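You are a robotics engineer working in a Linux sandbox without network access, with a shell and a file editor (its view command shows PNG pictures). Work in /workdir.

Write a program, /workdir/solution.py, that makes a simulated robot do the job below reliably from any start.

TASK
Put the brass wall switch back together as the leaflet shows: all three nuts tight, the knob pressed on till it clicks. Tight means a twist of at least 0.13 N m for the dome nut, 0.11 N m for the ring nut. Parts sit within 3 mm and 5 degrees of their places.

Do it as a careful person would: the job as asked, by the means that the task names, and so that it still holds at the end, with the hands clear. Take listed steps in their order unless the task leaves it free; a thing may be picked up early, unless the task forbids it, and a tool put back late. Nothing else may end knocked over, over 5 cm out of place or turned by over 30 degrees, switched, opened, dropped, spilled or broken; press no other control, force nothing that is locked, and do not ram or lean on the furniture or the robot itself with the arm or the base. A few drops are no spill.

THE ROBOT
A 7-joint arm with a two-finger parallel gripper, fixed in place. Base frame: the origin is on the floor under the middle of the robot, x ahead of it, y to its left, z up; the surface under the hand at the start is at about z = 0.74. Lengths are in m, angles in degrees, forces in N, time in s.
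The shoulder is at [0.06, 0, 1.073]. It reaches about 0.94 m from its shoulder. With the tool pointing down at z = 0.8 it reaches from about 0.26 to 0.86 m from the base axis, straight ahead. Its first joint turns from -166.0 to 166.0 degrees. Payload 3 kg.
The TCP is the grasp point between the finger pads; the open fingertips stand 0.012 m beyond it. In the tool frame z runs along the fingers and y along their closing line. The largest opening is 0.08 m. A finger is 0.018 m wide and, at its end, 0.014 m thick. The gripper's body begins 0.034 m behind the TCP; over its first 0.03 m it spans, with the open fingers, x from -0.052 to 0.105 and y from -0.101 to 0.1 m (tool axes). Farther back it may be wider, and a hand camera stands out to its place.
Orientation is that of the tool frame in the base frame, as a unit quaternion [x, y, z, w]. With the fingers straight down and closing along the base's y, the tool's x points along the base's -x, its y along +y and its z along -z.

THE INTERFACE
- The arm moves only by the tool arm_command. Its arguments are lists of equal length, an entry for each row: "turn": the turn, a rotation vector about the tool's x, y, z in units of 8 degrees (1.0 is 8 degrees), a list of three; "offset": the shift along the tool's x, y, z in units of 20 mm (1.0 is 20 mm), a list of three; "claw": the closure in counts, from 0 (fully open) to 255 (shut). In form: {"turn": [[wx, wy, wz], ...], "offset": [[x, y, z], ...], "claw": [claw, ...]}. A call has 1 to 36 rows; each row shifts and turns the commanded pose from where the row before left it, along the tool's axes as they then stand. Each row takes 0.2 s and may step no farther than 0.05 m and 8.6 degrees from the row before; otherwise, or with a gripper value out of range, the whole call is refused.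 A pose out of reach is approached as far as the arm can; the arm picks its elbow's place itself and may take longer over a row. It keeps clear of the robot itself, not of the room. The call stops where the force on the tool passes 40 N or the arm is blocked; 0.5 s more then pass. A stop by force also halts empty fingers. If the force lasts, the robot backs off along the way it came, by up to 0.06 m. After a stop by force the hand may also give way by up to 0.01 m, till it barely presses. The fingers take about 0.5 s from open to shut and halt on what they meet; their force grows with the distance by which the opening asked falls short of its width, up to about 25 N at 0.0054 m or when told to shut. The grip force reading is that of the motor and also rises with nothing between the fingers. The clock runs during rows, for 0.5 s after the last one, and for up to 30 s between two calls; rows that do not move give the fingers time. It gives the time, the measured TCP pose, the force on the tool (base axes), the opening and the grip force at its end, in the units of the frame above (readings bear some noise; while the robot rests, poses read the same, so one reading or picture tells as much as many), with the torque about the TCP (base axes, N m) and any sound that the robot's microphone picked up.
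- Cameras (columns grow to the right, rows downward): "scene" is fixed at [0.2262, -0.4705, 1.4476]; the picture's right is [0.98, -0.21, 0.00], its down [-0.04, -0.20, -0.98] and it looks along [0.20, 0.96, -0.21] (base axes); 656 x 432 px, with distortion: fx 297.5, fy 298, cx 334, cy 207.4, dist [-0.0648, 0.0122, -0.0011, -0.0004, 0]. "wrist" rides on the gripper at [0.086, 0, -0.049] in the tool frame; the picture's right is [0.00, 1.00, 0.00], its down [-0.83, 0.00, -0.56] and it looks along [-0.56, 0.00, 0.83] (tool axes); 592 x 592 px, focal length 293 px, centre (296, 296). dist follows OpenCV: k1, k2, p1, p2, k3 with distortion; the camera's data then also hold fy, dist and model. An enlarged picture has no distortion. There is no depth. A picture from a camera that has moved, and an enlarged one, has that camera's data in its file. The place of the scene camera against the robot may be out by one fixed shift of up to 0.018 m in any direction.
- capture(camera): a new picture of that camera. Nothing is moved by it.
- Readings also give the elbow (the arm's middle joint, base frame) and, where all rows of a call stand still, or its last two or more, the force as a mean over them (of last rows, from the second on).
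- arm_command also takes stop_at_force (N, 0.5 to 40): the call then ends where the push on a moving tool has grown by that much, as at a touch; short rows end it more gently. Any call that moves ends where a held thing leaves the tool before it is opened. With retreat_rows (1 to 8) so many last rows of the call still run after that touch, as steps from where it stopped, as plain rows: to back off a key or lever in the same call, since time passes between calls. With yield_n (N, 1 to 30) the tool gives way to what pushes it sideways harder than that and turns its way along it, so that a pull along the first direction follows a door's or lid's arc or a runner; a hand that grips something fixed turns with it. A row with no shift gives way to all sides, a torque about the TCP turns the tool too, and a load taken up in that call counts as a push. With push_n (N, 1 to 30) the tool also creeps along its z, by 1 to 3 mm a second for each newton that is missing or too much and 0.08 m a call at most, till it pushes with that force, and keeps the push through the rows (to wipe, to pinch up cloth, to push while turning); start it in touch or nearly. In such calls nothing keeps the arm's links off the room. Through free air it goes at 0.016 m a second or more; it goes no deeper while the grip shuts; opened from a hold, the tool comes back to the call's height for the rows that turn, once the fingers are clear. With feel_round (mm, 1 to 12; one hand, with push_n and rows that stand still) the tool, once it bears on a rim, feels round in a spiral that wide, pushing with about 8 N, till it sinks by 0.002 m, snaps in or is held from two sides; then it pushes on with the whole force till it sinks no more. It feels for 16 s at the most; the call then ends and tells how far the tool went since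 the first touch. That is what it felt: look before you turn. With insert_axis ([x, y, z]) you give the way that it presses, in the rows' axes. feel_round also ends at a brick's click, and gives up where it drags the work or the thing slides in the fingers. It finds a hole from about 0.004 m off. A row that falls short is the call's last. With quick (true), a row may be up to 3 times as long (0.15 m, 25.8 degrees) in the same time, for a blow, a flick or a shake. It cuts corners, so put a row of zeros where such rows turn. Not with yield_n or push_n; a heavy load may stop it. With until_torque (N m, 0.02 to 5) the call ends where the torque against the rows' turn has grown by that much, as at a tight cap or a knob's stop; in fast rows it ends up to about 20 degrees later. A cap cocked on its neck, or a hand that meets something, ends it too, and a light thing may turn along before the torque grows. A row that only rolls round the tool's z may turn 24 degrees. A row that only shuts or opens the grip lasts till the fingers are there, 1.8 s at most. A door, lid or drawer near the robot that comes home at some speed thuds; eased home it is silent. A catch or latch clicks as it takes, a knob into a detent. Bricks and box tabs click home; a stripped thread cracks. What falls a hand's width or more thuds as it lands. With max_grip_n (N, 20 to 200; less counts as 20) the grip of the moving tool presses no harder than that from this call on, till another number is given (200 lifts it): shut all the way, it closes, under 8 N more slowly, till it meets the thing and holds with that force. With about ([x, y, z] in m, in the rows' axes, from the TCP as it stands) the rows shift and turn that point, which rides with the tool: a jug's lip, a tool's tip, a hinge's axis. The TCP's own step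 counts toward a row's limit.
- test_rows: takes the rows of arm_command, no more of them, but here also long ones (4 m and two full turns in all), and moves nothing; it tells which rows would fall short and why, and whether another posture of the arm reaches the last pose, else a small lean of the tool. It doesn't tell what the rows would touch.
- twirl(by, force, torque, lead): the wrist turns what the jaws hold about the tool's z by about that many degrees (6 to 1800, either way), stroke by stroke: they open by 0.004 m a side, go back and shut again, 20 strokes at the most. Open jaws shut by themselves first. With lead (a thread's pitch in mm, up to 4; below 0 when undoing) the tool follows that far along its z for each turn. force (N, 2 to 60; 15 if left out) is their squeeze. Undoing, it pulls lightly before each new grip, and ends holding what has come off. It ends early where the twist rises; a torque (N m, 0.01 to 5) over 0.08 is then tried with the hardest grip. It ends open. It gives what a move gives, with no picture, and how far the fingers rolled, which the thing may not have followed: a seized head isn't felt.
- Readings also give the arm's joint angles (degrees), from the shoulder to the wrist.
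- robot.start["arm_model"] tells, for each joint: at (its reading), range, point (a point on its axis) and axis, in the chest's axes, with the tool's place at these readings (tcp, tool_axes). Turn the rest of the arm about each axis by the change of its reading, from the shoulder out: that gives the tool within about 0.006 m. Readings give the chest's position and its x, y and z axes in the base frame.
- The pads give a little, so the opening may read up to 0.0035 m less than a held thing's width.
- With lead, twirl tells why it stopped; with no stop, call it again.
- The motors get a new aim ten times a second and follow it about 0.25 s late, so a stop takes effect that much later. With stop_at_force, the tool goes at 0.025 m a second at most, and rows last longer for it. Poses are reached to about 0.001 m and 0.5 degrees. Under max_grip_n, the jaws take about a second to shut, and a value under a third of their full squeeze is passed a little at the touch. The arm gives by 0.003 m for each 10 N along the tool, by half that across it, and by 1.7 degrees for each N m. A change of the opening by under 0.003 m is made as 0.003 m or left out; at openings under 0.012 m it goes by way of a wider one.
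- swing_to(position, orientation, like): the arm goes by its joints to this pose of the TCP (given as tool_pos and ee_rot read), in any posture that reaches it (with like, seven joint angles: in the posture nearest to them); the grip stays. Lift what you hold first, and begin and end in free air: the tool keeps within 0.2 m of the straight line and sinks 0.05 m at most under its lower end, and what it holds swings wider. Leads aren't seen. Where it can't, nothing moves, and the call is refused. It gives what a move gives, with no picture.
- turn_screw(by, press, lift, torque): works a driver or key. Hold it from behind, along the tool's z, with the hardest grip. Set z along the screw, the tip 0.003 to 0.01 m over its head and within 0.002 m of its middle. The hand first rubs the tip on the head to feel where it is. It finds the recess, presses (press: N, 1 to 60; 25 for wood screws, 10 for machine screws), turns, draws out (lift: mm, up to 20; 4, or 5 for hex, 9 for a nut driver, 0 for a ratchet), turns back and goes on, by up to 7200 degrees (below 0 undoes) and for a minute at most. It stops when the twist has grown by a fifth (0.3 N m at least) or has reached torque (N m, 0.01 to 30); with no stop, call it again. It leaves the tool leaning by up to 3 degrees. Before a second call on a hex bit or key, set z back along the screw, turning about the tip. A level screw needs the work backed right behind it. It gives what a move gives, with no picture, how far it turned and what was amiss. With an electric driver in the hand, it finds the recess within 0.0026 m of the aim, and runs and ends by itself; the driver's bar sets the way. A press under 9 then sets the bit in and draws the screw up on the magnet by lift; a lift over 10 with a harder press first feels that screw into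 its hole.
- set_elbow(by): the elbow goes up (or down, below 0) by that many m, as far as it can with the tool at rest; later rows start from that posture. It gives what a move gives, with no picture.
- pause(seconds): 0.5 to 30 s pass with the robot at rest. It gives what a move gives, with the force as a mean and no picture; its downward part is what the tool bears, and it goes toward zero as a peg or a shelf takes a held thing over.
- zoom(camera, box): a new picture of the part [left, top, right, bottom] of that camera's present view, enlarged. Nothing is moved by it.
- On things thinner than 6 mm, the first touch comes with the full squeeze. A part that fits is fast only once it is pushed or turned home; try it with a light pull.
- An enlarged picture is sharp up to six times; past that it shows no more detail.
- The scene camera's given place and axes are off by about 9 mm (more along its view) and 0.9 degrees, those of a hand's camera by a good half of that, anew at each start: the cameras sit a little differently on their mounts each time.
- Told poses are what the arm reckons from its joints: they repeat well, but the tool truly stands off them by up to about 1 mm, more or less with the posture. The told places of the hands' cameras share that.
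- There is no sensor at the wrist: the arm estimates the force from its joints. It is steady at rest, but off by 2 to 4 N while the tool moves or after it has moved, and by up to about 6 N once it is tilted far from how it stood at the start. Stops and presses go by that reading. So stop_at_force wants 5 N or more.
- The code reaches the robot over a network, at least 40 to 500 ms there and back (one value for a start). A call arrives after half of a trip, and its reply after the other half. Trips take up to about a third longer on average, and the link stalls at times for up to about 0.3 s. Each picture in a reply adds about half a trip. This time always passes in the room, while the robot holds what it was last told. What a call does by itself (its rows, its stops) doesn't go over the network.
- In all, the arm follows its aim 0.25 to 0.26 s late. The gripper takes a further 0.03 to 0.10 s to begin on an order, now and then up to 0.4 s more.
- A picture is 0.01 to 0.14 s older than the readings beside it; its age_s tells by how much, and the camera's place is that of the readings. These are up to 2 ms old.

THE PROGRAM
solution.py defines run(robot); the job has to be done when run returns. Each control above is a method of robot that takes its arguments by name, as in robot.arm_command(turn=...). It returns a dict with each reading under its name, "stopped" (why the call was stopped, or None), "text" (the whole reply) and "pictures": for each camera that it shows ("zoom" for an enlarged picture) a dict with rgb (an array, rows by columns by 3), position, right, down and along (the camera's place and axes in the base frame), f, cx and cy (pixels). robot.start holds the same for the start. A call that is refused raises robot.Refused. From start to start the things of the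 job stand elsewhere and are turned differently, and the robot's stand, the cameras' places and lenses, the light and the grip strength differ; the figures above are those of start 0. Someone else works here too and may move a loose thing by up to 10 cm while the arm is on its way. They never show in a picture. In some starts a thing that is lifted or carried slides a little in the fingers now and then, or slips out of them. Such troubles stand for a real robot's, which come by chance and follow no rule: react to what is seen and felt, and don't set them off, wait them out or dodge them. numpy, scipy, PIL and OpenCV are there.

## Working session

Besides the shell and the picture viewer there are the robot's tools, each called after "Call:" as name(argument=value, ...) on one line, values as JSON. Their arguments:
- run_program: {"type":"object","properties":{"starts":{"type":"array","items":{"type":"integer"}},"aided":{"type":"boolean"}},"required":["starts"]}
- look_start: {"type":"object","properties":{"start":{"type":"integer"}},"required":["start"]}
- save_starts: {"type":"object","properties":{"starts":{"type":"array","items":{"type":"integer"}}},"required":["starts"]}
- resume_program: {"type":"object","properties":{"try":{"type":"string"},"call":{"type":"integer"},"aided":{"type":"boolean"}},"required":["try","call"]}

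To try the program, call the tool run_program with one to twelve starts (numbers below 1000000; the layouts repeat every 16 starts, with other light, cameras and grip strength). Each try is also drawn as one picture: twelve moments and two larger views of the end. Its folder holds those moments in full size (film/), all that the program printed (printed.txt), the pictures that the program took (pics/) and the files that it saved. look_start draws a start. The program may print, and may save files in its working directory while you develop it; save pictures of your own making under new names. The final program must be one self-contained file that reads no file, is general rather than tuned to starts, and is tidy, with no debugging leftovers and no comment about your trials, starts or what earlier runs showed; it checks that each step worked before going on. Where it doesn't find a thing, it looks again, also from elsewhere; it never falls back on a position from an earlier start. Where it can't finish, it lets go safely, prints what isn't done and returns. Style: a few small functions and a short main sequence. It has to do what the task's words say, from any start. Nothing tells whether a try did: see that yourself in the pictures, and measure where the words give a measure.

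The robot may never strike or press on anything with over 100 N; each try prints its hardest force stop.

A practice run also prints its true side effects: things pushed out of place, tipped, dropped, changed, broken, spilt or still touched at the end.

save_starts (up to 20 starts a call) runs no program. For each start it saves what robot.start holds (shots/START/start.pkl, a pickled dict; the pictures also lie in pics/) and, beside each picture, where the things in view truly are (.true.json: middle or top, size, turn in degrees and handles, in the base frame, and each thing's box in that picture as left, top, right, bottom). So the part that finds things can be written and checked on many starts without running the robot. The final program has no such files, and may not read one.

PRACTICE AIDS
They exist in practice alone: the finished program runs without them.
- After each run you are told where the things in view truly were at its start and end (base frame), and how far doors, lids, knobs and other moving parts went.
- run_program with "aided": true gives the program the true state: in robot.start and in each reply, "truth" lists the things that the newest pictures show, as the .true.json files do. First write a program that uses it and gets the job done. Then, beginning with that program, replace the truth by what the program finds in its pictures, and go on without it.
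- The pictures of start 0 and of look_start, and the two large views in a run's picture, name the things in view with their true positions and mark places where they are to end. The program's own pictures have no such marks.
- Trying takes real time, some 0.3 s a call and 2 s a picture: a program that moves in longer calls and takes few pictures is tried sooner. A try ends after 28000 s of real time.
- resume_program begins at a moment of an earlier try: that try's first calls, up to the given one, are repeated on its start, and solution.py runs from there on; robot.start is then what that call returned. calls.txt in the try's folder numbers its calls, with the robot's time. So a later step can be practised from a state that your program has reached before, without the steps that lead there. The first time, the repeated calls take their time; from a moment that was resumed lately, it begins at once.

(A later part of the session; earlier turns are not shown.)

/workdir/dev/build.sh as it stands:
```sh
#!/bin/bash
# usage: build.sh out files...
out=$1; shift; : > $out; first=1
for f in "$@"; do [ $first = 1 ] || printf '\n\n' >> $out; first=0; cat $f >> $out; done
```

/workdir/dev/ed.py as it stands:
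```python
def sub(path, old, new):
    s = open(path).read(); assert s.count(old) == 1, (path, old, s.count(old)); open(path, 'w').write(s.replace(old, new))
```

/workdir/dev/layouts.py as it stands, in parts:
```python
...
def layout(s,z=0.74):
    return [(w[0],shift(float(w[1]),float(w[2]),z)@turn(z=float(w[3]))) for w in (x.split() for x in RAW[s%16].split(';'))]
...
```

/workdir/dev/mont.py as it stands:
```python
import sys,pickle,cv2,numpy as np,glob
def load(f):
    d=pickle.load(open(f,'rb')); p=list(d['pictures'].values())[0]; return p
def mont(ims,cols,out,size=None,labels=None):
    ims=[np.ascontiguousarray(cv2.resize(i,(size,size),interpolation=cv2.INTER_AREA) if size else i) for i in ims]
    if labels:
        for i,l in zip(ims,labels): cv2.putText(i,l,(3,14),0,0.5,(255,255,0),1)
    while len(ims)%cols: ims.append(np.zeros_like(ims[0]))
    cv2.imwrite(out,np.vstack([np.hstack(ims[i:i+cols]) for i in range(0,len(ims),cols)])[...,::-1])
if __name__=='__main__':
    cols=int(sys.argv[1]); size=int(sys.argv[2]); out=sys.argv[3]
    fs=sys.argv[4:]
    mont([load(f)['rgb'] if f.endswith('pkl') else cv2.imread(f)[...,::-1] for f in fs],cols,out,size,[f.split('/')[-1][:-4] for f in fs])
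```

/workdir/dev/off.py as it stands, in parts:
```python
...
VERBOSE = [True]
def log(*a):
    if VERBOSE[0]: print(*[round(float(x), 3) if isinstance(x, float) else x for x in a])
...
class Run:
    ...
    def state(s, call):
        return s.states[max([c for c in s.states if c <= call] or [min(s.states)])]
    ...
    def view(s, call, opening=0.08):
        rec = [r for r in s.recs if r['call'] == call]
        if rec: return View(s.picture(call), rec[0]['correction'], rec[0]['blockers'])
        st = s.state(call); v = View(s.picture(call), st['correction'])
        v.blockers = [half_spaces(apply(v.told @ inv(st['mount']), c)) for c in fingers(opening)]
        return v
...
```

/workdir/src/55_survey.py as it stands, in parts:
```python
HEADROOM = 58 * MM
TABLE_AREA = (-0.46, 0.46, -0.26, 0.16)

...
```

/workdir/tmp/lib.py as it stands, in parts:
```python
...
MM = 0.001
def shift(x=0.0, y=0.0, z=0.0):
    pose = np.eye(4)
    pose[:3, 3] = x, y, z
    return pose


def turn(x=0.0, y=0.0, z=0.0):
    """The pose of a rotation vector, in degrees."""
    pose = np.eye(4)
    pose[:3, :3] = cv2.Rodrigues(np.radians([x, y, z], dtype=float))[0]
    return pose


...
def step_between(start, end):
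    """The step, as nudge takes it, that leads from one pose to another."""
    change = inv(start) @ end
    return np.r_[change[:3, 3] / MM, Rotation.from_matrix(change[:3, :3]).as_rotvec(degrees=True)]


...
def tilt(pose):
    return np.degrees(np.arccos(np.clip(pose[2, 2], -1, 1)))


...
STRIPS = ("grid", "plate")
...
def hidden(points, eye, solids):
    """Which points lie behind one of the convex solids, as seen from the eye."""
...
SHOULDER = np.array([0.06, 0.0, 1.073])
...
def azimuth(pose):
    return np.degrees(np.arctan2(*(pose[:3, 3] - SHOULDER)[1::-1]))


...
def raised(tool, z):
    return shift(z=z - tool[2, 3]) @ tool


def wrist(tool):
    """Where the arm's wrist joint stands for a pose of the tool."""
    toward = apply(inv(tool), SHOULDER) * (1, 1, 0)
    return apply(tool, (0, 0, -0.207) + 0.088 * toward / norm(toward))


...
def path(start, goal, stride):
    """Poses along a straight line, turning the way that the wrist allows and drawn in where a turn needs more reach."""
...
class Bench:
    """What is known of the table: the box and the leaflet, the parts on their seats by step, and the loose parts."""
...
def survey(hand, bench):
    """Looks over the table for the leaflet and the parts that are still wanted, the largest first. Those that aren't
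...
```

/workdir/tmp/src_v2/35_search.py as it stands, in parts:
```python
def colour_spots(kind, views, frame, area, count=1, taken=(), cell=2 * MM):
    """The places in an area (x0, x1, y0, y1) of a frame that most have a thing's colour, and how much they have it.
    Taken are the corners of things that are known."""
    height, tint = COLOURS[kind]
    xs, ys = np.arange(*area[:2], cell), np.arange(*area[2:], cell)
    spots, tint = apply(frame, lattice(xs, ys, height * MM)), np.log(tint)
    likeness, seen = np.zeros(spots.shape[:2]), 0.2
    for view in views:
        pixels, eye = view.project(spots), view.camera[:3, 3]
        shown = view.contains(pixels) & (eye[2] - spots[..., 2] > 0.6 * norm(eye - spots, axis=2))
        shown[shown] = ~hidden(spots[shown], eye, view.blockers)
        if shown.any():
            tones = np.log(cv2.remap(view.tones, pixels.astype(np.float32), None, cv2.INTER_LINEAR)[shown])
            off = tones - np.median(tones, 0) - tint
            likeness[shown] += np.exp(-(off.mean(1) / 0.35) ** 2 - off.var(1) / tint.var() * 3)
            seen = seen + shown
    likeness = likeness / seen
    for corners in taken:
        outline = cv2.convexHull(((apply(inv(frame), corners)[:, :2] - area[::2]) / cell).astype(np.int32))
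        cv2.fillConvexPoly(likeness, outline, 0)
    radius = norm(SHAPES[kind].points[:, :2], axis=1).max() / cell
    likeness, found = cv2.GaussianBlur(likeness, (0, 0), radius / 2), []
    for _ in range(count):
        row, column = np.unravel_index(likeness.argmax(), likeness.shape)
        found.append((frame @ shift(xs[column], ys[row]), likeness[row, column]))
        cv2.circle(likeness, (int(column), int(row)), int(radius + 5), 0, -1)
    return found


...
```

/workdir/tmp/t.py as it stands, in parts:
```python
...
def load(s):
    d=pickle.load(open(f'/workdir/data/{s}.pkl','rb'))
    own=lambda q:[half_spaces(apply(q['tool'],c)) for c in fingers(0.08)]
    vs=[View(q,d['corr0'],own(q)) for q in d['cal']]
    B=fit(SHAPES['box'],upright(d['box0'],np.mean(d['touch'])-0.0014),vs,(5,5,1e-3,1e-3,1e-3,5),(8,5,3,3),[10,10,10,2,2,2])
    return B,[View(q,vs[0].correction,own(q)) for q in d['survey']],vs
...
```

```bash
cd /workdir; cat dev/layouts.py; cat > dev/t20.py <<'EOF'
"""Runs the first survey of saved tries offline, and compares with the layouts."""
exec(open('/workdir/dev/off.py').read())
exec(open('/workdir/dev/layouts.py').read())
import re
VERBOSE[0] = False
def note_truth(b): pass
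for name in [os.path.basename(p) for a in sys.argv[1:] for p in sorted(glob.glob('/workdir/runs/' + a))]:
    r = Run(name); s = int(name.split('start')[1]) % 16
    call = int([l for l in open(r.dir + '/log.txt') if ' leaflet ' in l][0].split()[0])
    views = [r.view(c) for c in [c for c in sorted(r.files) if c <= call][-6:]]
    b = Bench(r.state(call)['box'])
    views_from = lambda *a: views
    notes = []
    def find_fallen(hand, bench, kind, spots): notes.append('MISSED %s' % kind)
    real_spots = globals().setdefault('real_spots', colour_spots)
    L = layout(s)[:-1]
    def colour_spots(kind, *a, **k):
        found = real_spots(kind, *a, **k)
        near = [min(norm((p - T)[:2, 3]) for kk, T in L if kk == kind) < (0.05 if kind in STRIPS else 0.02) for p, _ in found]
        true = [l for n, (_, l) in zip(near, found) if n]; false = [(l, p) for n, (p, l) in zip(near, found) if not n]
        f = max(false, key=lambda e: e[0])
        notes.append('%s %.0f/%.0f%s' % (kind[:3], 100 * max(true or [0]), 100 * f[0], step_between(b.box, f[1])[:2].round().astype(int) if f[0] > 0.7 * max(true or [0]) else ''))
        return found
    t0 = time.time(); survey(None, b)
    bad = ['WRONG %s %s' % (t.kind, step_between(b.box, t.pose)[:2]) for t in b.loose if min(norm((t.pose - T)[:2, 3]) for k, T in L if k == t.kind) > 0.005]
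    print(name, '%.0fs' % (time.time() - t0), ' '.join(notes + bad), flush=True)
EOF
(python dev/t20.py '034_*' > tmp/o1.txt 2>&1 &) ; python dev/t20.py '031_*' > tmp/o2.txt 2>&1; sleep 10; cat tmp/o1.txt tmp/o2.txt
```

```text
import pickle,re
RAW={
0:"grid .227 .677 51;rocker .3 .531 118;rocker .308 .387 -137;dimmer .551 .47 -57;lamp .38 .591 115;plate .719 .221 36;dome .365 .44 0;dome .279 .448 0;ring .596 .348 0;knob .566 .188 0;leaflet .642 .591 -45",
1:"grid .33 .497 -133;rocker .422 .698 -70;rocker .476 .41 -60;dimmer .406 .316 -149;lamp .657 .251 23;plate .854 .21 26;dome .353 .356 0;dome .807 .324 0;ring .685 .348 0;knob .547 .325 0;leaflet .727 .6 -45",
2:"grid .276 .772 152;rocker .277 .452 127;rocker .304 .517 -91;dimmer .369 .363 -129;lamp .482 .282 84;plate .665 .206 70;dome .599 .377 0;dome .564 .541 0;ring .656 .421 0;knob .425 .422 0;leaflet .605 .687 -45",
3:"grid .784 .164 48;rocker .7 .31 138;rocker .658 .062 -123;dimmer .569 .091 97;lamp .675 -.241 -153;plate .832 -.247 -87;dome .549 0 0;dome .631 -.17 0;ring .852 .024 0;knob .674 -.087 0;leaflet .989 -.04 -90",
4:"grid .397 .627 137;rocker .196 .535 -61;rocker .51 .159 9;dimmer .351 .35 -141;lamp .579 .465 70;plate .601 .178 138;dome .456 .19 0;dome .66 .277 0;ring .521 .3 0;knob .836 .161 0;leaflet .692 .565 -45",
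5:"grid .449 .706 -59;rocker .375 .616 -22;rocker .382 .404 154;dimmer .614 .555 -43;lamp .48 .452 148;plate .841 .273 -15;dome .557 .62 0;dome .706 .374 0;ring .765 .385 0;knob .76 .451 0;leaflet .763 .635 -45",
6:"grid .397 .656 -75;rocker .197 .636 96;rocker .461 .375 111;dimmer .53 .565 137;lamp .41 .426 62;plate .715 .312 48;dome .626 .448 0;dome .71 .193 0;ring .342 .46 0;knob .592 .329 0;leaflet .692 .635 -45",
7:"grid .216 .585 -64;rocker .393 .462 49;rocker .476 .309 93;dimmer .464 .391 144;lamp .672 .416 36;plate .718 .237 -38;dome .577 .266 0;dome .403 .317 0;ring .467 .244 0;knob .55 .552 0;leaflet .638 .683 -44",
8:"grid .4 .754 -84;rocker .313 .64 -8;rocker .39 .493 27;dimmer .465 .444 6;lamp .51 .598 -58;plate .758 .278 -101;dome .681 .519 0;dome .471 .368 0;ring .577 .352 0;knob .558 .277 0;leaflet .763 .636 -45",
9:"grid .395 .668 27;rocker .221 .666 124;rocker .41 .394 163;dimmer .267 .539 48;lamp .455 .589 9;plate .7 .143 -41;dome .562 .525 0;dome .543 .316 0;ring .411 .292 0;knob .785 .327 0;leaflet .727 .6 -45",
10:"grid .479 .631 -49;rocker .465 .458 -158;rocker .35 .461 86;dimmer .74 .425 9;lamp .416 .409 -144;plate .867 .192 137;dome .634 .274 0;dome .752 .274 0;ring .545 .392 0;knob .697 .233 0;leaflet .798 .6 -45",
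11:"grid .411 .687 37;rocker .531 .684 -105;rocker .488 .529 -55;dimmer .636 .609 -151;lamp .244 .684 26;plate .84 .355 118;dome .45 .592 0;dome .754 .237 0;ring .564 .343 0;knob .451 .45 0;leaflet .763 .706 -45",
12:"grid .231 .68 37;rocker .341 .575 -63;rocker .294 .36 -161;dimmer .405 .387 112;lamp .562 .282 -60;plate .756 .284 174;dome .575 .103 0;dome .334 .482 0;ring .376 .46 0;knob .545 .15 0;leaflet .588 .621 -43",
13:"grid .264 .753 131;rocker .425 .599 106;rocker .465 .19 32;dimmer .168 .536 -179;lamp .394 .374 -24;plate .642 .231 134;dome .441 .348 0;dome .531 .122 0;ring .428 .249 0;knob .547 .376 0;leaflet .621 .627 -44",
14:"grid .419 .706 142;rocker .264 .62 67;rocker .387 .548 44;dimmer .442 .473 104;lamp .613 .217 -40;plate .726 .33 122;dome .558 .361 0;dome .563 .28 0;ring .48 .41 0;knob .465 .334 0;leaflet .707 .678 -47",
15:"grid .317 .642 -18;rocker .412 .771 160;rocker .455 .414 180;dimmer .66 .526 141;lamp .596 .222 -14;plate .717 .345 62;dome .606 .407 0;dome .401 .517 0;ring .54 .294 0;knob .473 .495 0;leaflet .692 .706 -45"}
def layout(s,z=0.74):
    return [(w[0],shift(float(w[1]),float(w[2]),z)@turn(z=float(w[3]))) for w in (x.split() for x in RAW[s%16].split(';'))]
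def load(s):
    d=pickle.load(open(f'/workdir/data/{s}.pkl','rb'))
    own=lambda q:[half_spaces(apply(q['tool'],c)) for c in fingers(0.08)]
    vs=[View(q,d['corr0'],own(q)) for q in d['cal']]
    B=fit(SHAPES['box'],upright(d['box0'],np.mean(d['touch'])-0.0014),vs,(5,5,1e-3,1e-3,1e-3,5),(8,5,3,3),[10,10,10,2,2,2])
    return B,[View(q,vs[0].correction,own(q)) for q in d['survey']],vs
np.set_printoptions(precision=2,suppress=True,linewidth=170)
034_start32 34s gri 27/16 pla 32/16 roc 59/40 roc 49/40[170 116] lam 47/20 dim 44/33[ 226 -114] kno 71/17 dom 51/11 dom 50/11 rin 34/15
034_start33 34s gri 28/17 pla 33/18 roc 60/47[170 132] roc 57/47[170 132] lam 51/15 dim 45/33[ 66 -84] kno 71/28 dom 61/10 dom 53/10 rin 36/14
034_start34 29s gri 28/20[-432   20] pla 30/16 roc 57/39 roc 50/39[-206  106] lam 40/12 dim 44/33[  12 -102] kno 73/24 dom 59/26 dom 59/26 rin 32/27[164 160]
034_start35 32s gri 29/18 pla 35/19 roc 54/41[180 132] roc 42/41[180 132] lam 46/16 dim 42/33[ 46 -76] kno 73/15 dom 46/9 dom 45/9 rin 40/15
034_start36 43s gri 29/18 pla 29/15 roc 50/46[-168  132] roc 41/46[-168  132] lam 54/16 dim 42/35[382  50] kno 68/21 dom 50/8 dom 49/8 rin 32/11
034_start37 29s gri 29/18 pla 34/18 roc 49/45[170 132] roc 49/45[170 132] lam 43/13 dim 48/39[128 100] kno 77/22 dom 58/9 dom 56/9 rin 38/15
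034_start38 31s gri 29/16 pla 35/18 roc 60/43[-170  132] roc 52/43[-170  132] lam 44/15 dim 47/37[146 -50] kno 76/35 dom 56/11 dom 56/11 rin 32/22
034_start39 34s gri 27/17 pla 33/19 roc 53/42[-192  126] roc 48/42[-192  126] lam 50/17 dim 47/30 kno 66/22 dom 55/10 dom 54/10 rin 32/17
034_start40 28s gri 27/20[-382  154] pla 35/17 roc 47/49[168 132] roc 42/49[168 132] lam 51/17 dim 46/30 kno 65/15 dom 56/8 dom 50/8 rin 33/12
034_start41 35s gri 28/22[-242  160] pla 29/16 roc 56/51[172 132] roc 54/51[172 132] lam 50/20 dim 51/40[232  80] kno 76/39 dom 63/10 dom 63/10 rin 37/20
034_start42 35s gri 28/18 pla 34/21 roc 39/46[170 132] roc 0/46[170 132] lam 39/12 dim 49/35[186 -92] kno 75/18 dom 55/11 dom 52/11 rin 35/49[-224 -180] roc 0/46[170 132] MISSED rocker WRONG ring [-208.32 -165.15]
034_start43 32s gri 28/19 pla 34/18 roc 59/45[170 132] roc 54/45[170 132] lam 43/12 dim 50/27 kno 62/15 dom 52/8 dom 52/8 rin 33/15
031_start12 37s gri 27/16 pla 35/24 roc 62/37 roc 47/37[-214   94] lam 51/16 dim 49/31 kno 67/20 dom 58/10 dom 56/10 rin 33/16
031_start13 33s gri 28/19 pla 32/17 roc 60/42[166 128] roc 45/42[166 128] lam 46/13 dim 45/39[132   0] kno 78/42 dom 55/14 dom 52/14 rin 31/31[ 294 -248]
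031_start14 36s gri 29/17 pla 33/18 roc 48/42[-194  130] roc 48/42[-194  130] lam 49/13 dim 46/30 kno 65/16 dom 53/11 dom 49/11 rin 35/12
031_start15 34s gri 28/18 pla 33/17 roc 52/45[172 132] roc 52/45[172 132] lam 45/14 dim 51/33 kno 70/17 dom 46/8 dom 44/8 rin 35/13
031_start18 32s gri 28/20[-432   20] pla 30/15 roc 54/40[-212  106] roc 49/40[-212  106] lam 39/11 dim 41/31[  12 -102] kno 68/22 dom 57/21 dom 54/21 rin 28/29[164 160]
031_start19 35s gri 29/18 pla 35/19 roc 55/44[170 132] roc 45/44[170 132] lam 47/16 dim 42/32[ 46 -76] kno 71/14 dom 48/15 dom 45/15 rin 34/12
031_start21 31s gri 28/17 pla 34/18 roc 50/48[-170  132] roc 50/48[-170  132] lam 47/12 dim 45/38[128 100] kno 76/23 dom 58/10 dom 57/10 rin 32/12
031_start22 41s gri 29/16 pla 36/18 roc 56/43[172 132] roc 52/43[172 132] lam 44/16 dim 48/36[146 -50] kno 76/11 dom 57/19 dom 57/19 rin 31/15
031_start24 32s gri 27/20[-382  154] pla 34/16 roc 47/49[168 130] roc 42/49[168 130] lam 53/18 dim 47/31 kno 66/14 dom 60/9 dom 57/9 rin 37/13
031_start26 34s gri 27/17 pla 33/21 roc 49/47[170 132] roc 44/47[170 132] lam 35/12 dim 50/35[186 -92] kno 74/16 dom 50/9 dom 47/9 rin 33/15
031_start27 35s gri 28/20 pla 34/18 roc 62/42 roc 60/42[-174  132] lam 45/12 dim 50/29 kno 64/20 dom 55/18 dom 48/18 rin 35/17
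031_start29 21s gri 29/20 pla 32/17 roc 60/44[-172  122] roc 48/44[-172  122] lam 50/14 dim 47/40[130   0] kno 79/45 dom 61/13 dom 58/13 rin 38/33[ 162 -252]
```

```bash
cd /workdir; python - <<'EOF'
exec(open('dev/ed.py').read())
sub('src/35_search.py', '''        shown[shown] = ~hidden(spots[shown], eye, view.blockers)
''', '''        backdrop = eye + (spots[shown] - eye) / (1 - height * MM / (eye[2] - frame[2, 3]))
        shown[shown] = ~hidden(backdrop, eye, view.blockers)
''')
sub('src/35_search.py', '''    """The places in an area (x0, x1, y0, y1) of a frame that most have a thing's colour, and how much they have it.
    Taken are the corners of things that are known."""''', '''    """The places in an area (x0, x1, y0, y1) of a frame that most have a thing's colour, and how much they have it.
    Taken are the corners of things that are known; a place counts only in views that have the bare table behind it."""''')
sub('src/55_survey.py', 'TABLE_AREA = (-0.46, 0.46, -0.26, 0.16)', 'TABLE_AREA = (-0.46, 0.46, -0.235, 0.16)')
EOF
(python dev/t20.py '034_*' > tmp/o1.txt 2>&1 &) ; sleep 2; python dev/t20.py '031_*' > tmp/o2.txt 2>&1; sleep 10; cat tmp/o1.txt tmp/o2.txt
```

```text
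034_start32 29s gri 27/16 pla 32/16 roc 59/16 roc 48/16 lam 48/19 dim 43/33[ 226 -115] kno 71/18 dom 51/11 dom 50/11 rin 34/15
034_start33 31s gri 28/22[-204 -225] pla 33/19 roc 59/16 roc 56/15 lam 51/16 dim 46/34[ 66 -83] kno 72/17 dom 60/9 dom 53/9 rin 35/12
034_start34 21s gri 28/20[-434   19] pla 30/15 roc 58/16 roc 50/12 lam 40/12 dim 45/34[  12 -101] kno 73/24 dom 59/12 dom 58/12 rin 30/27[164 159]
034_start35 30s gri 29/18 pla 35/19 roc 54/18 roc 41/16 lam 46/19 dim 43/33[ 46 -77] kno 73/16 dom 46/8 dom 45/8 rin 40/15
034_start36 31s gri 29/17 pla 29/15 roc 49/13 roc 41/13 lam 53/16 dim 42/35[382  51] kno 67/15 dom 50/8 dom 48/8 rin 34/11
034_start37 31s gri 29/17 pla 34/18 roc 51/17 roc 51/12 lam 44/12 dim 49/39[128 101] kno 77/20 dom 58/8 dom 56/8 rin 39/11
034_start38 40s gri 29/16 pla 35/18 roc 60/15 roc 51/14 lam 44/14 dim 47/36[146 -49] kno 76/13 dom 57/9 dom 57/9 rin 33/14
034_start39 35s gri 27/18 pla 33/20 roc 53/18 roc 47/15 lam 50/15 dim 48/30 kno 66/13 dom 55/10 dom 54/9 rin 32/17
034_start40 34s gri 27/20[-382  153] pla 35/17 roc 46/14 roc 40/12 lam 51/18 dim 46/31 kno 66/15 dom 56/8 dom 50/8 rin 33/11
034_start41 31s gri 28/21[-238  159] pla 29/16 roc 56/15 roc 54/15 lam 49/19 dim 51/40[232  79] kno 76/22 dom 63/8 dom 63/8 rin 38/13
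034_start42 34s gri 28/18 pla 34/21 roc 38/12 roc 32/12 lam 39/12 dim 49/35[186 -91] kno 75/16 dom 53/7 dom 53/7 rin 36/12
034_start43 28s gri 28/19 pla 34/18 roc 59/14 roc 54/14 lam 44/12 dim 49/28 kno 62/14 dom 53/7 dom 50/7 rin 34/14
031_start12 31s gri 27/16 pla 35/24 roc 62/17 roc 47/17 lam 51/15 dim 49/32 kno 69/21 dom 59/9 dom 55/9 rin 34/16
031_start13 33s gri 27/19 pla 32/17 roc 60/16 roc 45/15 lam 46/13 dim 46/40[130  -1] kno 77/17 dom 55/10 dom 51/10 rin 32/19
031_start14 32s gri 28/17 pla 33/18 roc 47/14 roc 47/14 lam 49/13 dim 47/30 kno 65/17 dom 52/9 dom 50/9 rin 33/15
031_start15 33s gri 28/18 pla 33/17 roc 51/19 roc 51/19 lam 45/13 dim 51/32 kno 69/18 dom 46/8 dom 46/8 rin 34/11
031_start18 29s gri 28/20[-432   19] pla 30/15 roc 55/14 roc 50/12 lam 39/12 dim 41/31[  12 -101] kno 68/23 dom 57/16 dom 53/16 rin 30/29[164 159]
031_start19 35s gri 29/17 pla 35/19 roc 54/17 roc 44/15 lam 47/19 dim 43/33[ 46 -77] kno 71/15 dom 47/11 dom 44/11 rin 34/11
031_start21 31s gri 28/17 pla 34/17 roc 49/15 roc 49/10 lam 47/13 dim 45/37[128 101] kno 75/18 dom 58/9 dom 57/9 rin 32/10
031_start22 35s gri 29/16 pla 36/19 roc 57/15 roc 52/13 lam 44/16 dim 47/36[146 -49] kno 76/12 dom 56/10 dom 56/10 rin 30/14
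031_start24 32s gri 27/20[-382  153] pla 34/17 roc 47/15 roc 41/12 lam 53/17 dim 47/31 kno 67/14 dom 61/9 dom 57/9 rin 38/11
031_start26 29s gri 27/17 pla 33/20 roc 49/14 roc 44/14 lam 35/12 dim 49/36[186 -93] kno 74/17 dom 49/7 dom 47/7 rin 33/12
031_start27 35s gri 28/19 pla 34/18 roc 62/15 roc 60/15 lam 45/12 dim 49/29 kno 64/14 dom 56/10 dom 48/10 rin 35/13
031_start29 23s gri 29/20 pla 32/17 roc 59/20 roc 47/15 lam 50/13 dim 48/40[130   1] kno 78/14 dom 61/10 dom 58/10 rin 37/14
```

```bash
cd /workdir; echo == 33; grep -E "examine|SETBACK|DROP|short|STOPPED|=====" runs/034_start33/log.txt | cut -c1-190 | tail -28; echo == 35;  grep -E "examine|SETBACK|DROP|short|STOPPED|=====|grasp|width|AFTER" runs/034_start35/log.txt | cut -c1-170 | tail -70
```

```text
== 33
39 87 ===== grid
60 154 ===== rocker
82 196 ===== rocker
120 277 ===== dimmer
131 299 DROP dimmer [ 15.3  -0.1 126.3] 0
132 300 SETBACK dropped
154 354 examine dimmer 0.28 [-202.1 -257.7  -30.9] 14 T[335.9  34.4  76.8] y-46 t10
161 384 examine dimmer 0.76 [14.1 -0.  44.6] 11 T[-0.3  0.3  1. ] y-46 t10
162 416 EXTRA {'out of reach, approached as far as the arm can': 'row 6 (row 6: joint 1 at its end (1 is at the shoulder); short by 0.002 m and 5.0 degrees)'}
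162 416 short [ -8.   12.1   6.9   2.    7.2 -37.1] None
162 416 SETBACK the arm didn't get where it was sent
166 420 EXTRA {'out of reach, approached as far as the arm can': 'row 4 (row 4: joint 1 at its end (1 is at the shoulder); short by 0.007 m and 4.0 degrees)'}
166 420 short [-228.5  -30.2  101.1   -3.7    4.6 -171.3] None
166 420 SETBACK the arm didn't get where it was sent
170 424 EXTRA {'out of reach, approached as far as the arm can': 'row 2 (row 2: joint 1 at its end (1 is at the shoulder); short by 0.007 m and 4.0 degrees)'}
170 424 short [-214.7  -28.9   94.3   -3.9    4.1 -159.2] None
170 424 SETBACK the arm didn't get where it was sent
174 428 EXTRA {'out of reach, approached as far as the arm can': 'row 2 (row 2: joint 1 at its end (1 is at the shoulder); short by 0.007 m and 3.0 degrees)'}
174 428 short [-201.1  -27.8   87.5   -3.6    2.7 -147.7] None
174 428 SETBACK the arm didn't get where it was sent
== 35
648 1643 ===== dome
648 1643 grasp dome (0, 0, 0, 8, 27.0, 189) 19.0 T[ 0.3  0.6 -1.1] y-70 t0
651 1655 grasp dome (0, 0, 0, 8, 27.0, 188) 19.0 T[ 1.6  1.2 -1.1] y-70 t0
657 1667 width 0.0168 34.7
660 1673 DROP dome [  96.2 -100.8  108.5] 25
661 1675 SETBACK dropped
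666 1683 AFTER dome nut [ 156.2 -201.2    6.4] yaw -32.0 tilt 0 [0.74, 0.755]
683 1718 examine knob 0.69 [  40.4 -129.5   -2.8] 0 T[0.4 0.1 2.2] y34 t0
690 1740 examine dome 0.76 [ 156.8 -202.8   -2.5] 0 T[1.6 0.6 1.4] y-32 t0
697 1761 examine dome 0.72 [ -40.2 -201.4   -2.8] 1 T[0.5 0.6 1.7] y133 t0
697 1761 ===== dome
697 1761 grasp dome (0, 0, 0, 8, 33.8, 121) 19.0 T[ 1.6  0.6 -1.1] y-32 t0
700 1773 grasp dome (0, 0, 0, 8, 34.9, 120) 19.0 T[ 2.8  0.6 -1.1] y-32 t0
706 1785 width 0.0168 35.1
722 1821 ===== dome
722 1821 grasp dome (0, 0, 0, 8, 32.5, 85) 19.0 T[ 0.3  0.6 -1.1] y133 t0
725 1826 grasp dome (0, 0, 0, 8, 33.6, 84) 19.0 T[ 1.5 -0.1 -1.1] y133 t0
731 1839 width 0.0168 35.0
734 1844 DROP dome [ -16.4 -159.9  110. ] 25
735 1846 SETBACK dropped
740 1854 AFTER dome nut [  -6.  -456.1 -733.6] yaw 38.0 tilt 0 [0.0, 0.015]
740 1854 AFTER dome nut [-76.7  -0.   74.4] yaw -121.0 tilt 0 [0.808, 0.822]
757 1890 examine knob 0.72 [  40.4 -129.5   -2.5] 0 T[0.4 0.2 1.9] y34 t0
764 1913 examine dome 0.73 [15.1  0.3 63.4] 5 T[-0.7 91.2  3.6] y-121 t0
764 1913 grasp dome (0, 75, 0, 8, 3.9, 98) 14.7 T[-0.7 91.2  3.6] y-121 t0
770 1934 width 0.0168 35.2
772 1939 short [-3.   1.7  4.9 -0.1 -0.3 -0.3] None
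772 1939 SETBACK the arm didn't get where it was sent
773 1943 STOPPED stopped in row 4: the force on the tool passed its limit at 58 N (the readings are from after the stop); the commanded pose is now the measured one [9.4,
773 1943 short [-84.6 -78.9 -26.2   2.5   2.7 -43.4] stopped in row 4: the force on the tool passed its limit at 58 N (the readings are from after the stop); the commande
779 1953 AFTER switch grid [-0.7 -1.1 46.4] yaw 90.0 tilt 0 [0.783, 0.791]
779 1953 AFTER rocker switch [-45.7  -1.   49.4] yaw -90.0 tilt 0 [0.771, 0.809]
779 1953 AFTER rocker switch [-15.7  -1.1  49.4] yaw 90.0 tilt 0 [0.771, 0.809]
779 1953 AFTER dimmer module [ 12.3 -22.1  77.4] yaw -105.0 tilt 12 [0.79, 0.846]
779 1953 AFTER pilot lamp [46.3 -1.1 49.4] yaw 90.0 tilt 0 [0.771, 0.809]
779 1953 AFTER brass cover plate [ -3.7 -18.1  76.4] yaw -105.0 tilt 13 [0.79, 0.845]
779 1953 AFTER ring nut [  9.3 -22.1  91.4] yaw 61.0 tilt 12 [0.826, 0.839]
796 1989 examine knob 0.75 [  40.6 -129.6   -3.2] 0 T[0.6 0.3 2.6] y34 t0
803 2012 examine dome 0.31 [ 78.3 -52.4  21.1] 84 T[ 44.8 155.2  52.5] y-130 t0
810 2032 examine dome 0.37 [112.4 -39.7  15. ] 81 T[ 39.2 181.7  58.3] y-130 t0
817 2052 examine dome 0.37 [  44.6 -114.3   -6.9] 22 T[112.  123.   74.3] y-130 t0
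824 2072 examine dome 0.27 [ 62.7 -52.4  14. ] 119 T[ 58.9 139.3  64. ] y-130 t0
831 2092 examine dome 0.49 [ 36.8 -15.5  58.6] 49 T[ 20.3 110.6  10.9] y-130 t0
838 2114 examine dome 0.54 [-42.   -5.5  63.6] 66 T[ 4.  27.9  7.7] y-130 t0
845 2136 examine dome 0.57 [109.9  16.9  21.8] 91 T[-17.1 179.1  52.7] y-130 t0
845 2136 grasp knob (0, 0, 0, 8, 41.1, 159) 19.0 T[0.6 0.3 2.6] y34 t0
851 2156 width 0.0257 34.6
859 2172 grasp dome ('lying', 18, 8, 55, 1.9, 65) -9.8 T[-17.1 179.1  52.7] y-130 t0
865 2189 width 0.0 27.0
865 2189 SETBACK the fingers closed on 0 mm instead of the dome
871 2199 AFTER dimmer knob [  40.3 -128.1    9.4] yaw 33.0 tilt 0 [0.74, 0.76]
888 2235 examine knob 0.73 [  40.9 -129.4   -2.8] 0 T[1.3 0.6 2.2] y33 t0
895 2257 examine dome 0.32 [ 73.  -54.7   5.9] 116 T[ 61.3 149.7  71.8] y-130 t0
902 2278 examine dome 0.34 [110.9 -39.5  19.2] 82 T[ 39.4 180.2  54.2] y-130 t0
909 2297 examine dome 0.33 [ 72.8 -55.3   5.7] 120 T[ 61.7 149.5  72.4] y-130 t0
916 2318 examine dome 0.26 [ 95.  -51.7  14.8] 120 T[ 58.1 171.7  63.4] y-130 t0
923 2337 examine dome 0.44 [-15.8  -3.7  77.3] 87 T[10.7 58.2 -3.3] y-130 t0
930 2359 examine dome 0.58 [-47.1  -6.9  61. ] 34 T[ 2.7 30.   7.2] y-130 t0
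937 2380 examine dome 0.37 [109.7 -34.8  20.9] 91 T[ 34.5 178.9  53.6] y-130 t0
937 2380 SETBACK there is no way to grasp the dome
960 2437 examine knob 0.75 [  41.1 -129.5   -2.9] 0 T[1.5 0.8 2.3] y33 t0
967 2458 examine dome 0.28 [ 78.9 -37.5   7.2] 28 T[ 40.9 155.4  60.6] y-130 t0
974 2478 examine dome 0.29 [110.9 -38.6  20.2] 80 T[ 38.4 180.2  52.9] y-130 t0
981 2498 examine dome 0.24 [ 76.4 -53.4  16. ] 119 T[ 59.8 152.3  62.1] y-130 t0
988 2518 examine dome 0.4 [ 23.6 -51.3  17.9] 78 T[ 43.9 100.3  54.9] y-130 t0
995 2538 examine dome 0.21 [101.5 -47.1   3.8] 111 T[ 54.  178.   73.3] y-130 t0
1002 2559 examine dome 0.56 [ 36.1 -13.5  54.8] 45 T[ 18.6 113.6  14.2] y-130 t0
1009 2580 examine dome 0.56 [-43.9  -7.1  61.3] 43 T[ 2.7 30.2  7.6] y-130 t0
1016 2602 examine dome 0.55 [110.3  16.8  21.9] 90 T[-16.9 179.5  52.5] y-130 t0
1016 2602 SETBACK there is no way to grasp the dome
```

```bash
cd /workdir; cat dev/resume.py; cat dev/x9.py; ls runs/034_start33/state*; python - <<'EOF'
import pickle
for s in range(16):
    d=pickle.load(open(f'/workdir/shots/{s}/start.pkl','rb')); print(s,d['tool_pos'],d['joint angles'])
EOF
sed -n 145,170p runs/034_start33/calls.txt
```

```text
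"""usage: resume.py try statecall experiment.py  -> solution.py with the state embedded"""
import sys, pickle, subprocess, glob
name, call, exp = sys.argv[1], int(sys.argv[2]), sys.argv[3]
state = pickle.load(open('/workdir/runs/%s/state_%04d.pkl' % (name, call), 'rb'))
subprocess.run('cd /workdir && dev/build.sh solution.py src/[0-9]* dev/helper.py ' + exp, shell=True)
open('/workdir/solution.py', 'a').write('''

STATE = pickle.loads(%r)


def run(robot):
    spy = Spy(robot)
    DEVSTATE['calls'], DEVSTATE['f'], DEVSTATE['box'] = %d, STATE['f'], STATE['box']
    spy.start = dict(robot.start)
    spy.start['pictures'] = dict(wrist=dict(rgb=np.zeros((592, 592, 3), np.uint8), f=STATE['f'], cx=296, cy=296, position=[0, 0, 0], right=[1, 0, 0], down=[0, 1, 0], along=[0, 0, 1]))
    hand = Hand(spy)
    hand.correction, hand.mount, hand.aim, hand.asked = STATE['correction'], STATE['mount'], STATE['aim'], STATE['asked']
    bench = restore(STATE); hand.load = STATE.get('load') and Thing(*STATE['load'])
    try:
        experiment(spy, hand, bench)
    except Exception:
        log(traceback.format_exc()); print(traceback.format_exc()[-600:])
''' % (pickle.dumps(state), call))
def experiment(robot, hand, bench):
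    for _ in range(4):
        try:
            clear_the_way(hand, bench)
            break
        except Setback as t:
            log("SETBACK", t); print(t)
            free_hand(hand, bench); survey(hand, bench)
runs/034_start33/state_0039.pkl
runs/034_start33/state_0060.pkl
runs/034_start33/state_0082.pkl
runs/034_start33/state_0120.pkl
runs/034_start33/state_0132.pkl
runs/034_start33/state_0162.pkl
runs/034_start33/state_0166.pkl
runs/034_start33/state_0170.pkl
runs/034_start33/state_0174.pkl
0 [0.2758, 0.4796, 1.0812] [64.2, -4.1, 1.5, 121.9, 0.1, 62.2, 65.6]
1 [0.2109, 0.5125, 1.0722] [73.4, -2.3, 0.2, 121.1, 0.0, 61.1, 73.6]
2 [0.0838, 0.3931, 1.079] [71.5, -28.3, 13.9, 145.1, 7.4, 62.7, 80.4]
3 [0.3533, 0.3173, 1.0766] [47.1, -20.2, 0.1, 139.2, 0.1, 61.0, 47.4]
4 [0.1929, 0.4693, 1.0816] [73.4, -10.6, 0.8, 129.1, 0.2, 61.5, 74.1]
5 [0.0334, 0.4353, 1.1135] [58.9, -24.9, 30.8, 134.2, 13.5, 68.1, 82.2]
6 [0.4187, 0.2456, 1.019] [34.0, -15.6, 0.4, 144.0, 0.3, 51.7, 34.2]
7 [0.3623, 0.4265, 1.0451] [54.2, -2.6, 0.5, 125.7, 0.0, 56.9, 54.6]
8 [0.088, 0.4492, 1.0748] [72.9, -17.4, 12.7, 136.4, 4.3, 60.6, 83.0]
9 [0.0086, 0.4229, 1.0093] [58.7, -20.4, 37.9, 145.8, 15.8, 51.7, 84.8]
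10 [0.3268, 0.4309, 1.0691] [57.9, -6.7, 0.3, 126.7, 0.1, 60.0, 58.2]
11 [0.3264, 0.3783, 1.0065] [54.4, -9.7, 0.5, 139.9, 0.1, 49.8, 54.8]
12 [0.4118, 0.1845, 1.051] [25.8, -25.1, 1.8, 147.5, 0.9, 57.6, 27.0]
13 [0.192, 0.482, 1.0975] [74.6, -9.3, 0.2, 125.2, -0.2, 64.1, 74.4]
14 [0.0196, 0.4335, 1.0635] [59.3, -22.8, 33.8, 139.7, 14.4, 60.3, 83.7]
15 [0.1636, 0.4895, 1.0405] [77.0, -6.0, 1.0, 130.3, 0.0, 55.8, 77.8]
145 323.0 s zoom
146 328.5 s arm_command
147 328.7 s zoom
148 340.7 s arm_command
149 345.2 s arm_command
150 345.3 s zoom
151 349.4 s arm_command
152 349.6 s zoom
153 353.7 s arm_command
154 353.8 s zoom
155 367.7 s arm_command
156 375.4 s arm_command
157 375.6 s zoom
158 379.5 s arm_command
159 379.7 s zoom
160 383.9 s arm_command
161 384.0 s zoom
162 415.9 s arm_command
163 416.9 s arm_command
164 417.9 s arm_command
165 418.8 s arm_command
166 420.3 s arm_command
167 421.1 s arm_command
168 422.2 s arm_command
169 423.1 s arm_command
170 424.1 s arm_command
```

```bash
cd /workdir; echo == 37; grep -E "pressed|SETBACK|inspect (ring|knob)|lower|felt|EXTRA" runs/034_start37/log.txt | cut -c1-200 | tail -32; echo; grep -h pressed runs/03[1-4]_*/log.txt | cut -c1-160 | head -40
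```

```text
== 37
1175 3069 EXTRA {'hardest press of base, trunk or arm so far': '37 N'}
1176 3072 EXTRA {'hardest press of base, trunk or arm so far': '37 N'}
1177 3076 EXTRA {'hardest press of base, trunk or arm so far': '37 N'}
1178 3080 EXTRA {'hardest press of base, trunk or arm so far': '37 N'}
1178 3080 pressed [ 0.5 -0.7  0.   0.6  0.1  0. ] [-10.1, -4.4, 28.5] 
1179 3083 EXTRA {'hardest press of base, trunk or arm so far': '37 N'}
1180 3084 EXTRA {'hardest press of base, trunk or arm so far': '37 N'}
1182 3088 EXTRA {'hardest press of base, trunk or arm so far': '37 N'}
1183 3088 inspect knob 0.92 [  1.1   0.6   1.   -0.    0.  129.2] T[ 0.   0.5 -0.1] y55 t0
1183 3088 SETBACK the knob didn't click
1184 3089 EXTRA {'hardest press of base, trunk or arm so far': '37 N'}
1185 3090 EXTRA {'hardest press of base, trunk or arm so far': '37 N'}
1186 3091 EXTRA {'hardest press of base, trunk or arm so far': '37 N'}
1187 3094 EXTRA {'hardest press of base, trunk or arm so far': '37 N'}
1189 3098 EXTRA {'hardest press of base, trunk or arm so far': '37 N'}
1191 3102 EXTRA {'hardest press of base, trunk or arm so far': '37 N'}
1193 3105 EXTRA {'hardest press of base, trunk or arm so far': '37 N'}
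1195 3109 EXTRA {'hardest press of base, trunk or arm so far': '37 N'}
1197 3115 EXTRA {'hardest press of base, trunk or arm so far': '37 N'}
1199 3122 EXTRA {'hardest press of base, trunk or arm so far': '37 N'}
1200 3123 EXTRA {'hardest press of base, trunk or arm so far': '37 N'}
1201 3125 EXTRA {'hardest press of base, trunk or arm so far': '37 N'}
1202 3128 EXTRA {'hardest press of base, trunk or arm so far': '37 N'}
1203 3132 EXTRA {'hardest press of base, trunk or arm so far': '37 N'}
1204 3135 EXTRA {'hardest press of base, trunk or arm so far': '37 N'}
1205 3139 EXTRA {'hardest press of base, trunk or arm so far': '37 N'}
1205 3139 pressed [-0.1 -0.3  0.   0.2 -0.1 -0.1] [-11.9, -8.3, 29.5] 
1206 3142 EXTRA {'hardest press of base, trunk or arm so far': '37 N'}
1207 3143 EXTRA {'hardest press of base, trunk or arm so far': '37 N'}
1209 3147 EXTRA {'hardest press of base, trunk or arm so far': '37 N'}
1210 3147 inspect knob 0.91 [  1.1   1.5   1.   -0.    0.  129.2] T[ 0.3 -0.1 -0.1] y55 t0
1210 3147 SETBACK the knob didn't click

419 1108 pressed [ 0.1 -0.2  0.8  0.3  0.  -0.1] [-9.8, -7.3, 30.1] snap
473 1268 pressed [-0.7 -0.4  2.2  0.1  0.2 -0. ] [-9.1, -10.6, 29.7] snap
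414 1201 pressed [ 0.3 -0.5  1.4  0.1  0.3 -0.2] [-10.5, -9.0, 31.0] snap
510 1220 pressed [ 0.1 -0.2  1.1  0.3  0.1  0.2] [-7.2, -8.0, 30.8] snap
415 1029 pressed [-0.3 -0.8  1.7  0.2  0.2  0.3] [-6.7, -8.1, 29.8] snap
456 1254 pressed [-0.  -0.3  1.3  0.4 -0.1  0.2] [-11.7, 1.8, 29.5] snap
537 1308 pressed [-0.  -0.4  1.1  0.3  0.  -0.1] [-8.2, -7.9, 29.8] snap
422 1069 pressed [ 0.5 -0.2  1.2  0.2  0.2 -0. ] [-8.9, -11.5, 30.8] snap
421 1045 pressed [ 0.1 -0.7  0.8  0.   0.1 -0.2] [-10.0, -8.2, 28.8] snap
467 1140 pressed [-0.1  0.   1.4 -0.1 -0.1 -0. ] [-12.2, -9.5, 30.2] snap
440 1130 pressed [ 0.2 -0.6  1.3  0.3  0.1 -0.1] [-6.8, -9.3, 29.8] snap
704 1857 pressed [-0.4 -0.5  0.9  0.2  0.1 -0.1] [-6.0, -4.5, 21.7] snap
1097 2902 pressed [ 0.2 -1.4  0.2  0.5 -0.1  0.2] [-9.1, -6.0, 30.0] 
1124 2961 pressed [ 0.1 -1.3 -0.1  0.2 -0.1  0. ] [-11.1, -8.5, 31.0] 
1151 3020 pressed [ 0.4 -1.6 -0.1  0.4 -0.3 -0.3] [-10.8, -6.6, 30.6] 
1178 3080 pressed [ 0.5 -0.7  0.   0.6  0.1  0. ] [-10.1, -4.4, 28.5] 
1205 3139 pressed [-0.1 -0.3  0.   0.2 -0.1 -0.1] [-11.9, -8.3, 29.5] 
1272 3132 pressed [ 0.3 -1.1  1.   0.5  0.  -0.1] [-5.5, -5.9, 24.1] snap
745 1920 pressed [ 0.4 -1.3  1.4  0.5  0.3 -0.4] [-3.9, -4.8, 22.7] snap
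```

```bash
cd /workdir; grep -v "hardest press" runs/034_start37/log.txt | grep -E "ring|knob|pressed|SETBACK|started|lower" | cut -c1-170 | tail -50; grep -n -B6 -m1 "hardest press" runs/034_start37/log.txt | cut -c1-250; grep -l "hardest press" runs/0[23]*/log.txt
```

```text
803 2220 grasp ring (0, 120, 0, 8, 10.3, 51) 19.0 T[-0.7  0.3 -0.6] y-158 t0
812 2239 load ring 0.69 [ 0.2 -0.3 -0.3  0.2  0.   0. ] 0.0168 T[-0.3 -1.3 -0.6] y-41 t0
816 2245 lower [ 0.3  0.   0.2 -0.2  0.  -0.1] [-0.9, 1.1, 0.0] True
817 2253 started [-2.2, -2.1, -4.3]  T[ 0.7 -0.6 -0.8] y40 t0
825 2263 inspect ring 0.73 [  -0.     1.2    7.3    0.    -0.  -129.1] T[0.3 0.3 0.1] y40 t0
835 2301 inspect ring 0.7 [   0.9    0.3    2.6    0.    -0.  -129.1] T[ 0.3 -0.4 -0.2] y2 t0
864 2362 SETBACK a part slipped out of the fingers
869 2370 AFTER ring nut [16.9  0.2 69.4] yaw 2.0 tilt 0 [0.806, 0.814]
879 2391 survey knob 0.92 0.75 T[-0.9 -0.8 -0.6] y-75 t0
953 2576 lower [ 0.6 -0.1  0.6  0.2 -0.3 -0.1] [0.5, -1.1, -1.4] True
954 2584 started [3.2, 3.5, -5.4]  T[ 0.2 -0.   0.2] y15 t0
990 2656 SETBACK dropped
1005 2686 survey knob 0.93 0.74 T[-0.7 -0.7 -0.6] y-75 t0
1044 2778 lower [ 0.6 -0.2 -1.2 -0.1 -0.2 -0.1] [-0.9, 0.0, 0.1] True
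1045 2786 started [-0.8, 2.2, -3.9]  T[ 0.5 -1.  -1.6] y62 t0
1051 2794 ===== knob
1051 2794 grasp knob (0, 270, 24, 8, 9.4, 24) 9.5 T[-0.7 -0.7 -0.6] y-75 t0
1055 2806 check knob 0.79 [-0.2 -0.3 -0. ]
1055 2806 grasp knob (0, 270, 24, 8, 9.7, 25) 9.6 T[-0.4 -0.6 -0.6] y-75 t0
1066 2832 load knob 0.78 [-0.1  0.2 -0.2  0.2 -0.1 -0. ] 0.0259 T[ 0.5 -0.2  0. ] y-14 t0
1066 2832 set down knob [160.  -50.  -30.1] lean 24 tilt 0 gap 0.0
1070 2842 grasp knob (0, 45, 0, 8, 10.6, 101) 19.0 T[-0.7 -0.3 -0.6] y-14 t0
1073 2850 check knob 0.87 [-0.8 -0.7  0. ]
1073 2850 grasp knob (0, 45, 0, 8, 10.6, 102) 19.0 T[-0.1  0.5 -0.6] y-14 t0
1084 2872 load knob 0.84 [-0.1 -0.1 -0.5 -0.3  0.2 -0. ] 0.0259 T[-0.7 -0.1  0.3] y55 t0
1085 2872 refit ring 0.67 [-0.1  0.1  0.  -0.  -0.   0. ] T[ 0.3 -0.4 -0.2] y2 t0
1088 2880 lower [-0.2  0.   0.6  0.1 -0.3 -0.3] [0.0, -2.4, -0.6] True
1097 2902 pressed [ 0.2 -1.4  0.2  0.5 -0.1  0.2] [-9.1, -6.0, 30.0] 
1102 2909 inspect knob 0.94 [  0.6   0.7   1.   -0.    0.  129.2] T[ 0.3  0.1 -0.1] y55 t0
1102 2909 SETBACK the knob didn't click
1107 2916 AFTER ring nut [16.2  0.9 69.4] yaw 2.0 tilt 0 [0.806, 0.814]
1107 2916 AFTER dimmer knob [16.2  0.9 76.4] yaw 55.0 tilt 0 [0.807, 0.827]
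1117 2936 ===== knob
1124 2961 pressed [ 0.1 -1.3 -0.1  0.2 -0.1  0. ] [-11.1, -8.5, 31.0] 
1129 2969 inspect knob 0.93 [  0.7   0.7   1.   -0.    0.  129.2] T[ 0.2  0.2 -0.1] y55 t0
1129 2969 SETBACK the knob didn't click
1144 2996 ===== knob
1151 3020 pressed [ 0.4 -1.6 -0.1  0.4 -0.3 -0.3] [-10.8, -6.6, 30.6] 
1156 3028 inspect knob 0.93 [  0.6   0.4   1.1  -0.    0.  129.2] T[-0.6  0.3 -0.2] y55 t0
1156 3028 SETBACK the knob didn't click
1161 3035 AFTER ring nut [15.5  0.2 69.4] yaw 2.0 tilt 0 [0.806, 0.814]
1161 3035 AFTER dimmer knob [15.5  0.2 76.4] yaw 55.0 tilt 0 [0.807, 0.827]
1171 3055 ===== knob
1178 3080 pressed [ 0.5 -0.7  0.   0.6  0.1  0. ] [-10.1, -4.4, 28.5] 
1183 3088 inspect knob 0.92 [  1.1   0.6   1.   -0.    0.  129.2] T[ 0.   0.5 -0.1] y55 t0
1183 3088 SETBACK the knob didn't click
1198 3115 ===== knob
1205 3139 pressed [-0.1 -0.3  0.   0.2 -0.1 -0.1] [-11.9, -8.3, 29.5] 
1210 3147 inspect knob 0.91 [  1.1   1.5   1.   -0.    0.  129.2] T[ 0.3 -0.1 -0.1] y55 t0
1210 3147 SETBACK the knob didn't click
119-216 552 grasp dimmer ('rough', 225, 32, 50, 10.0, 41) -25.2 T[-0.3 -0.4  0.2] y8 t78
120-221 579 down [-0.4  0.1  1.3 -0.1  0.1  0.1] 
121-222 580 width 0.0286 41.2
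122-227 590 load dimmer 0.31 [-0.1  0.1 -0.  -0.  -0.   0.1] 0.0286 T[ 0.6 -2.6 -0.3] y-58 t49
123-227 590 slid 0.32 [ -8.1   1.7   6.3 -12.    3.5 -15.8]
124-227 590 set down dimmer [-180.   -50.  -120.1] lean 66 tilt 60 gap -0.0001
125:228 592 EXTRA {'the forearm leant on something, up to 38 N': '', 'hardest press of base, trunk or arm so far': '35 N'}
runs/034_start37/log.txt
```

```bash
cd /workdir; cat > dev/t21.py <<'EOF'
exec(open('/workdir/dev/off.py').read())
out=[]
for d in sorted(glob.glob('/workdir/runs/03[134]_*'))+sorted(glob.glob('/workdir/runs/027_*')):
    r=Run(os.path.basename(d))
    for rec in r.recs:
        l=rec['last']; T=shift(*l['tool_pos'])@turn(*Rotation.from_quat(l['ee_rot']).as_rotvec(degrees=True))
        lean=180-tilt(T)
        if lean>35:
            outw=turn(z=azimuth(T))[:3,0]@T[:3,2]
            z=0.755+0.207*np.cos(np.radians(lean))
            out.append((round((z-0.088*outw-0.74)*1000),round(lean),round(outw,2),round((wrist(raised(T,0.755))[2]-0.74)*1000),os.path.basename(d),rec['call'],rec['tag'],round(norm(T[:2,3]-SHOULDER[:2]),2)))
for o in sorted(out)[:25]: print(o)
EOF
python dev/t21.py; grep -v "^[0-9]* [0-9]* EXTRA {'hardest" runs/034_start37/log.txt | sed -n 125,135p | cut -c1-220; ls runs/034_start37/film | head -20
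```

```text
(25, 66, 0.85, 117, '033_start27', 157, 'load', 0.63)
(25, 66, 0.85, 117, '033_start27', 157, 'slid', 0.63)
(41, 65, 0.68, 115, '034_start37', 227, 'load', 0.67)
(41, 65, 0.68, 115, '034_start37', 227, 'slid', 0.67)
(54, 57, 0.83, 76, '033_start27', 180, 'load', 0.62)
(54, 57, 0.83, 76, '033_start27', 180, 'slid', 0.62)
(66, 59, 0.62, 129, '034_start40', 183, 'load', 0.61)
(66, 59, 0.62, 129, '034_start40', 183, 'slid', 0.61)
(76, 62, 0.4, 129, '034_start37', 277, 'load', 0.67)
(76, 62, 0.4, 129, '034_start37', 277, 'slid', 0.67)
(77, 61, 0.44, 131, '034_start37', 475, 'load', 0.67)
(77, 61, 0.44, 131, '034_start37', 475, 'slid', 0.67)
(85, 61, 0.34, 134, '034_start37', 431, 'load', 0.67)
(85, 61, 0.34, 134, '034_start37', 431, 'slid', 0.67)
(86, 49, 0.75, 88, '034_start38', 1121, 'load', 0.56)
(86, 49, 0.75, 88, '034_start38', 1121, 'slid', 0.56)
(87, 60, 0.35, 136, '034_start37', 453, 'load', 0.67)
(87, 60, 0.35, 136, '034_start37', 453, 'slid', 0.67)
(91, 57, 0.43, 147, '034_start39', 422, 'load', 0.53)
(91, 57, 0.43, 147, '034_start39', 422, 'slid', 0.53)
(93, 55, 0.48, 147, '034_start40', 274, 'load', 0.54)
(93, 55, 0.48, 147, '034_start40', 274, 'slid', 0.54)
(93, 61, 0.27, 137, '034_start37', 409, 'load', 0.67)
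(93, 61, 0.27, 137, '034_start37', 409, 'slid', 0.67)
(99, 60, 0.23, 149, '034_start32', 277, 'load', 0.51)
228 592 EXTRA {'the forearm leant on something, up to 38 N': '', 'hardest press of base, trunk or arm so far': '35 N'}
228 592 STOPPED stopped in row 5: the arm was blocked (forearm on something outside); the commanded pose is now the measured one [-1.4, -1.8, -0.4]
229 594 EXTRA {'the forearm leant on something, up to 42 N': '', 'hardest press of base, trunk or arm so far': '37 N'}
229 594 STOPPED stopped in row 3: the arm was blocked (forearm on something outside); the commanded pose is now the measured one [-1.1, -1.0, -0.2]
230 595 EXTRA {'the forearm leant on something, up to 13 N': '', 'hardest press of base, trunk or arm so far': '37 N'}
234 608 AFTER dimmer module [-152.1  -34.4   13.4] yaw -8.0 tilt 82 [0.737, 0.771]
238 617 examine dimmer 0.48 [-153.9  -36.    15.2] 108 T[26.5 -3.5  5.9] y-8 t82
238 617 grasp dimmer ('lying', 42, -24, 40, 13.1, 146) 3.1 T[26.5 -3.5  5.9] y-8 t82
243 649 down [-0.1  0.3 -0.4 -0.2  0.1 -0. ] 
244 650 width 0.0331 41.1
244 650 SETBACK the fingers closed on 33 mm instead of the dimmer
00_0s.png
01_66s.png
02_151s.png
03_268s.png
04_437s.png
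05_678s.png
06_1117s.png
07_1385s.png
08_1711s.png
09_2123s.png
10_2611s.png
11_3148s.png
```

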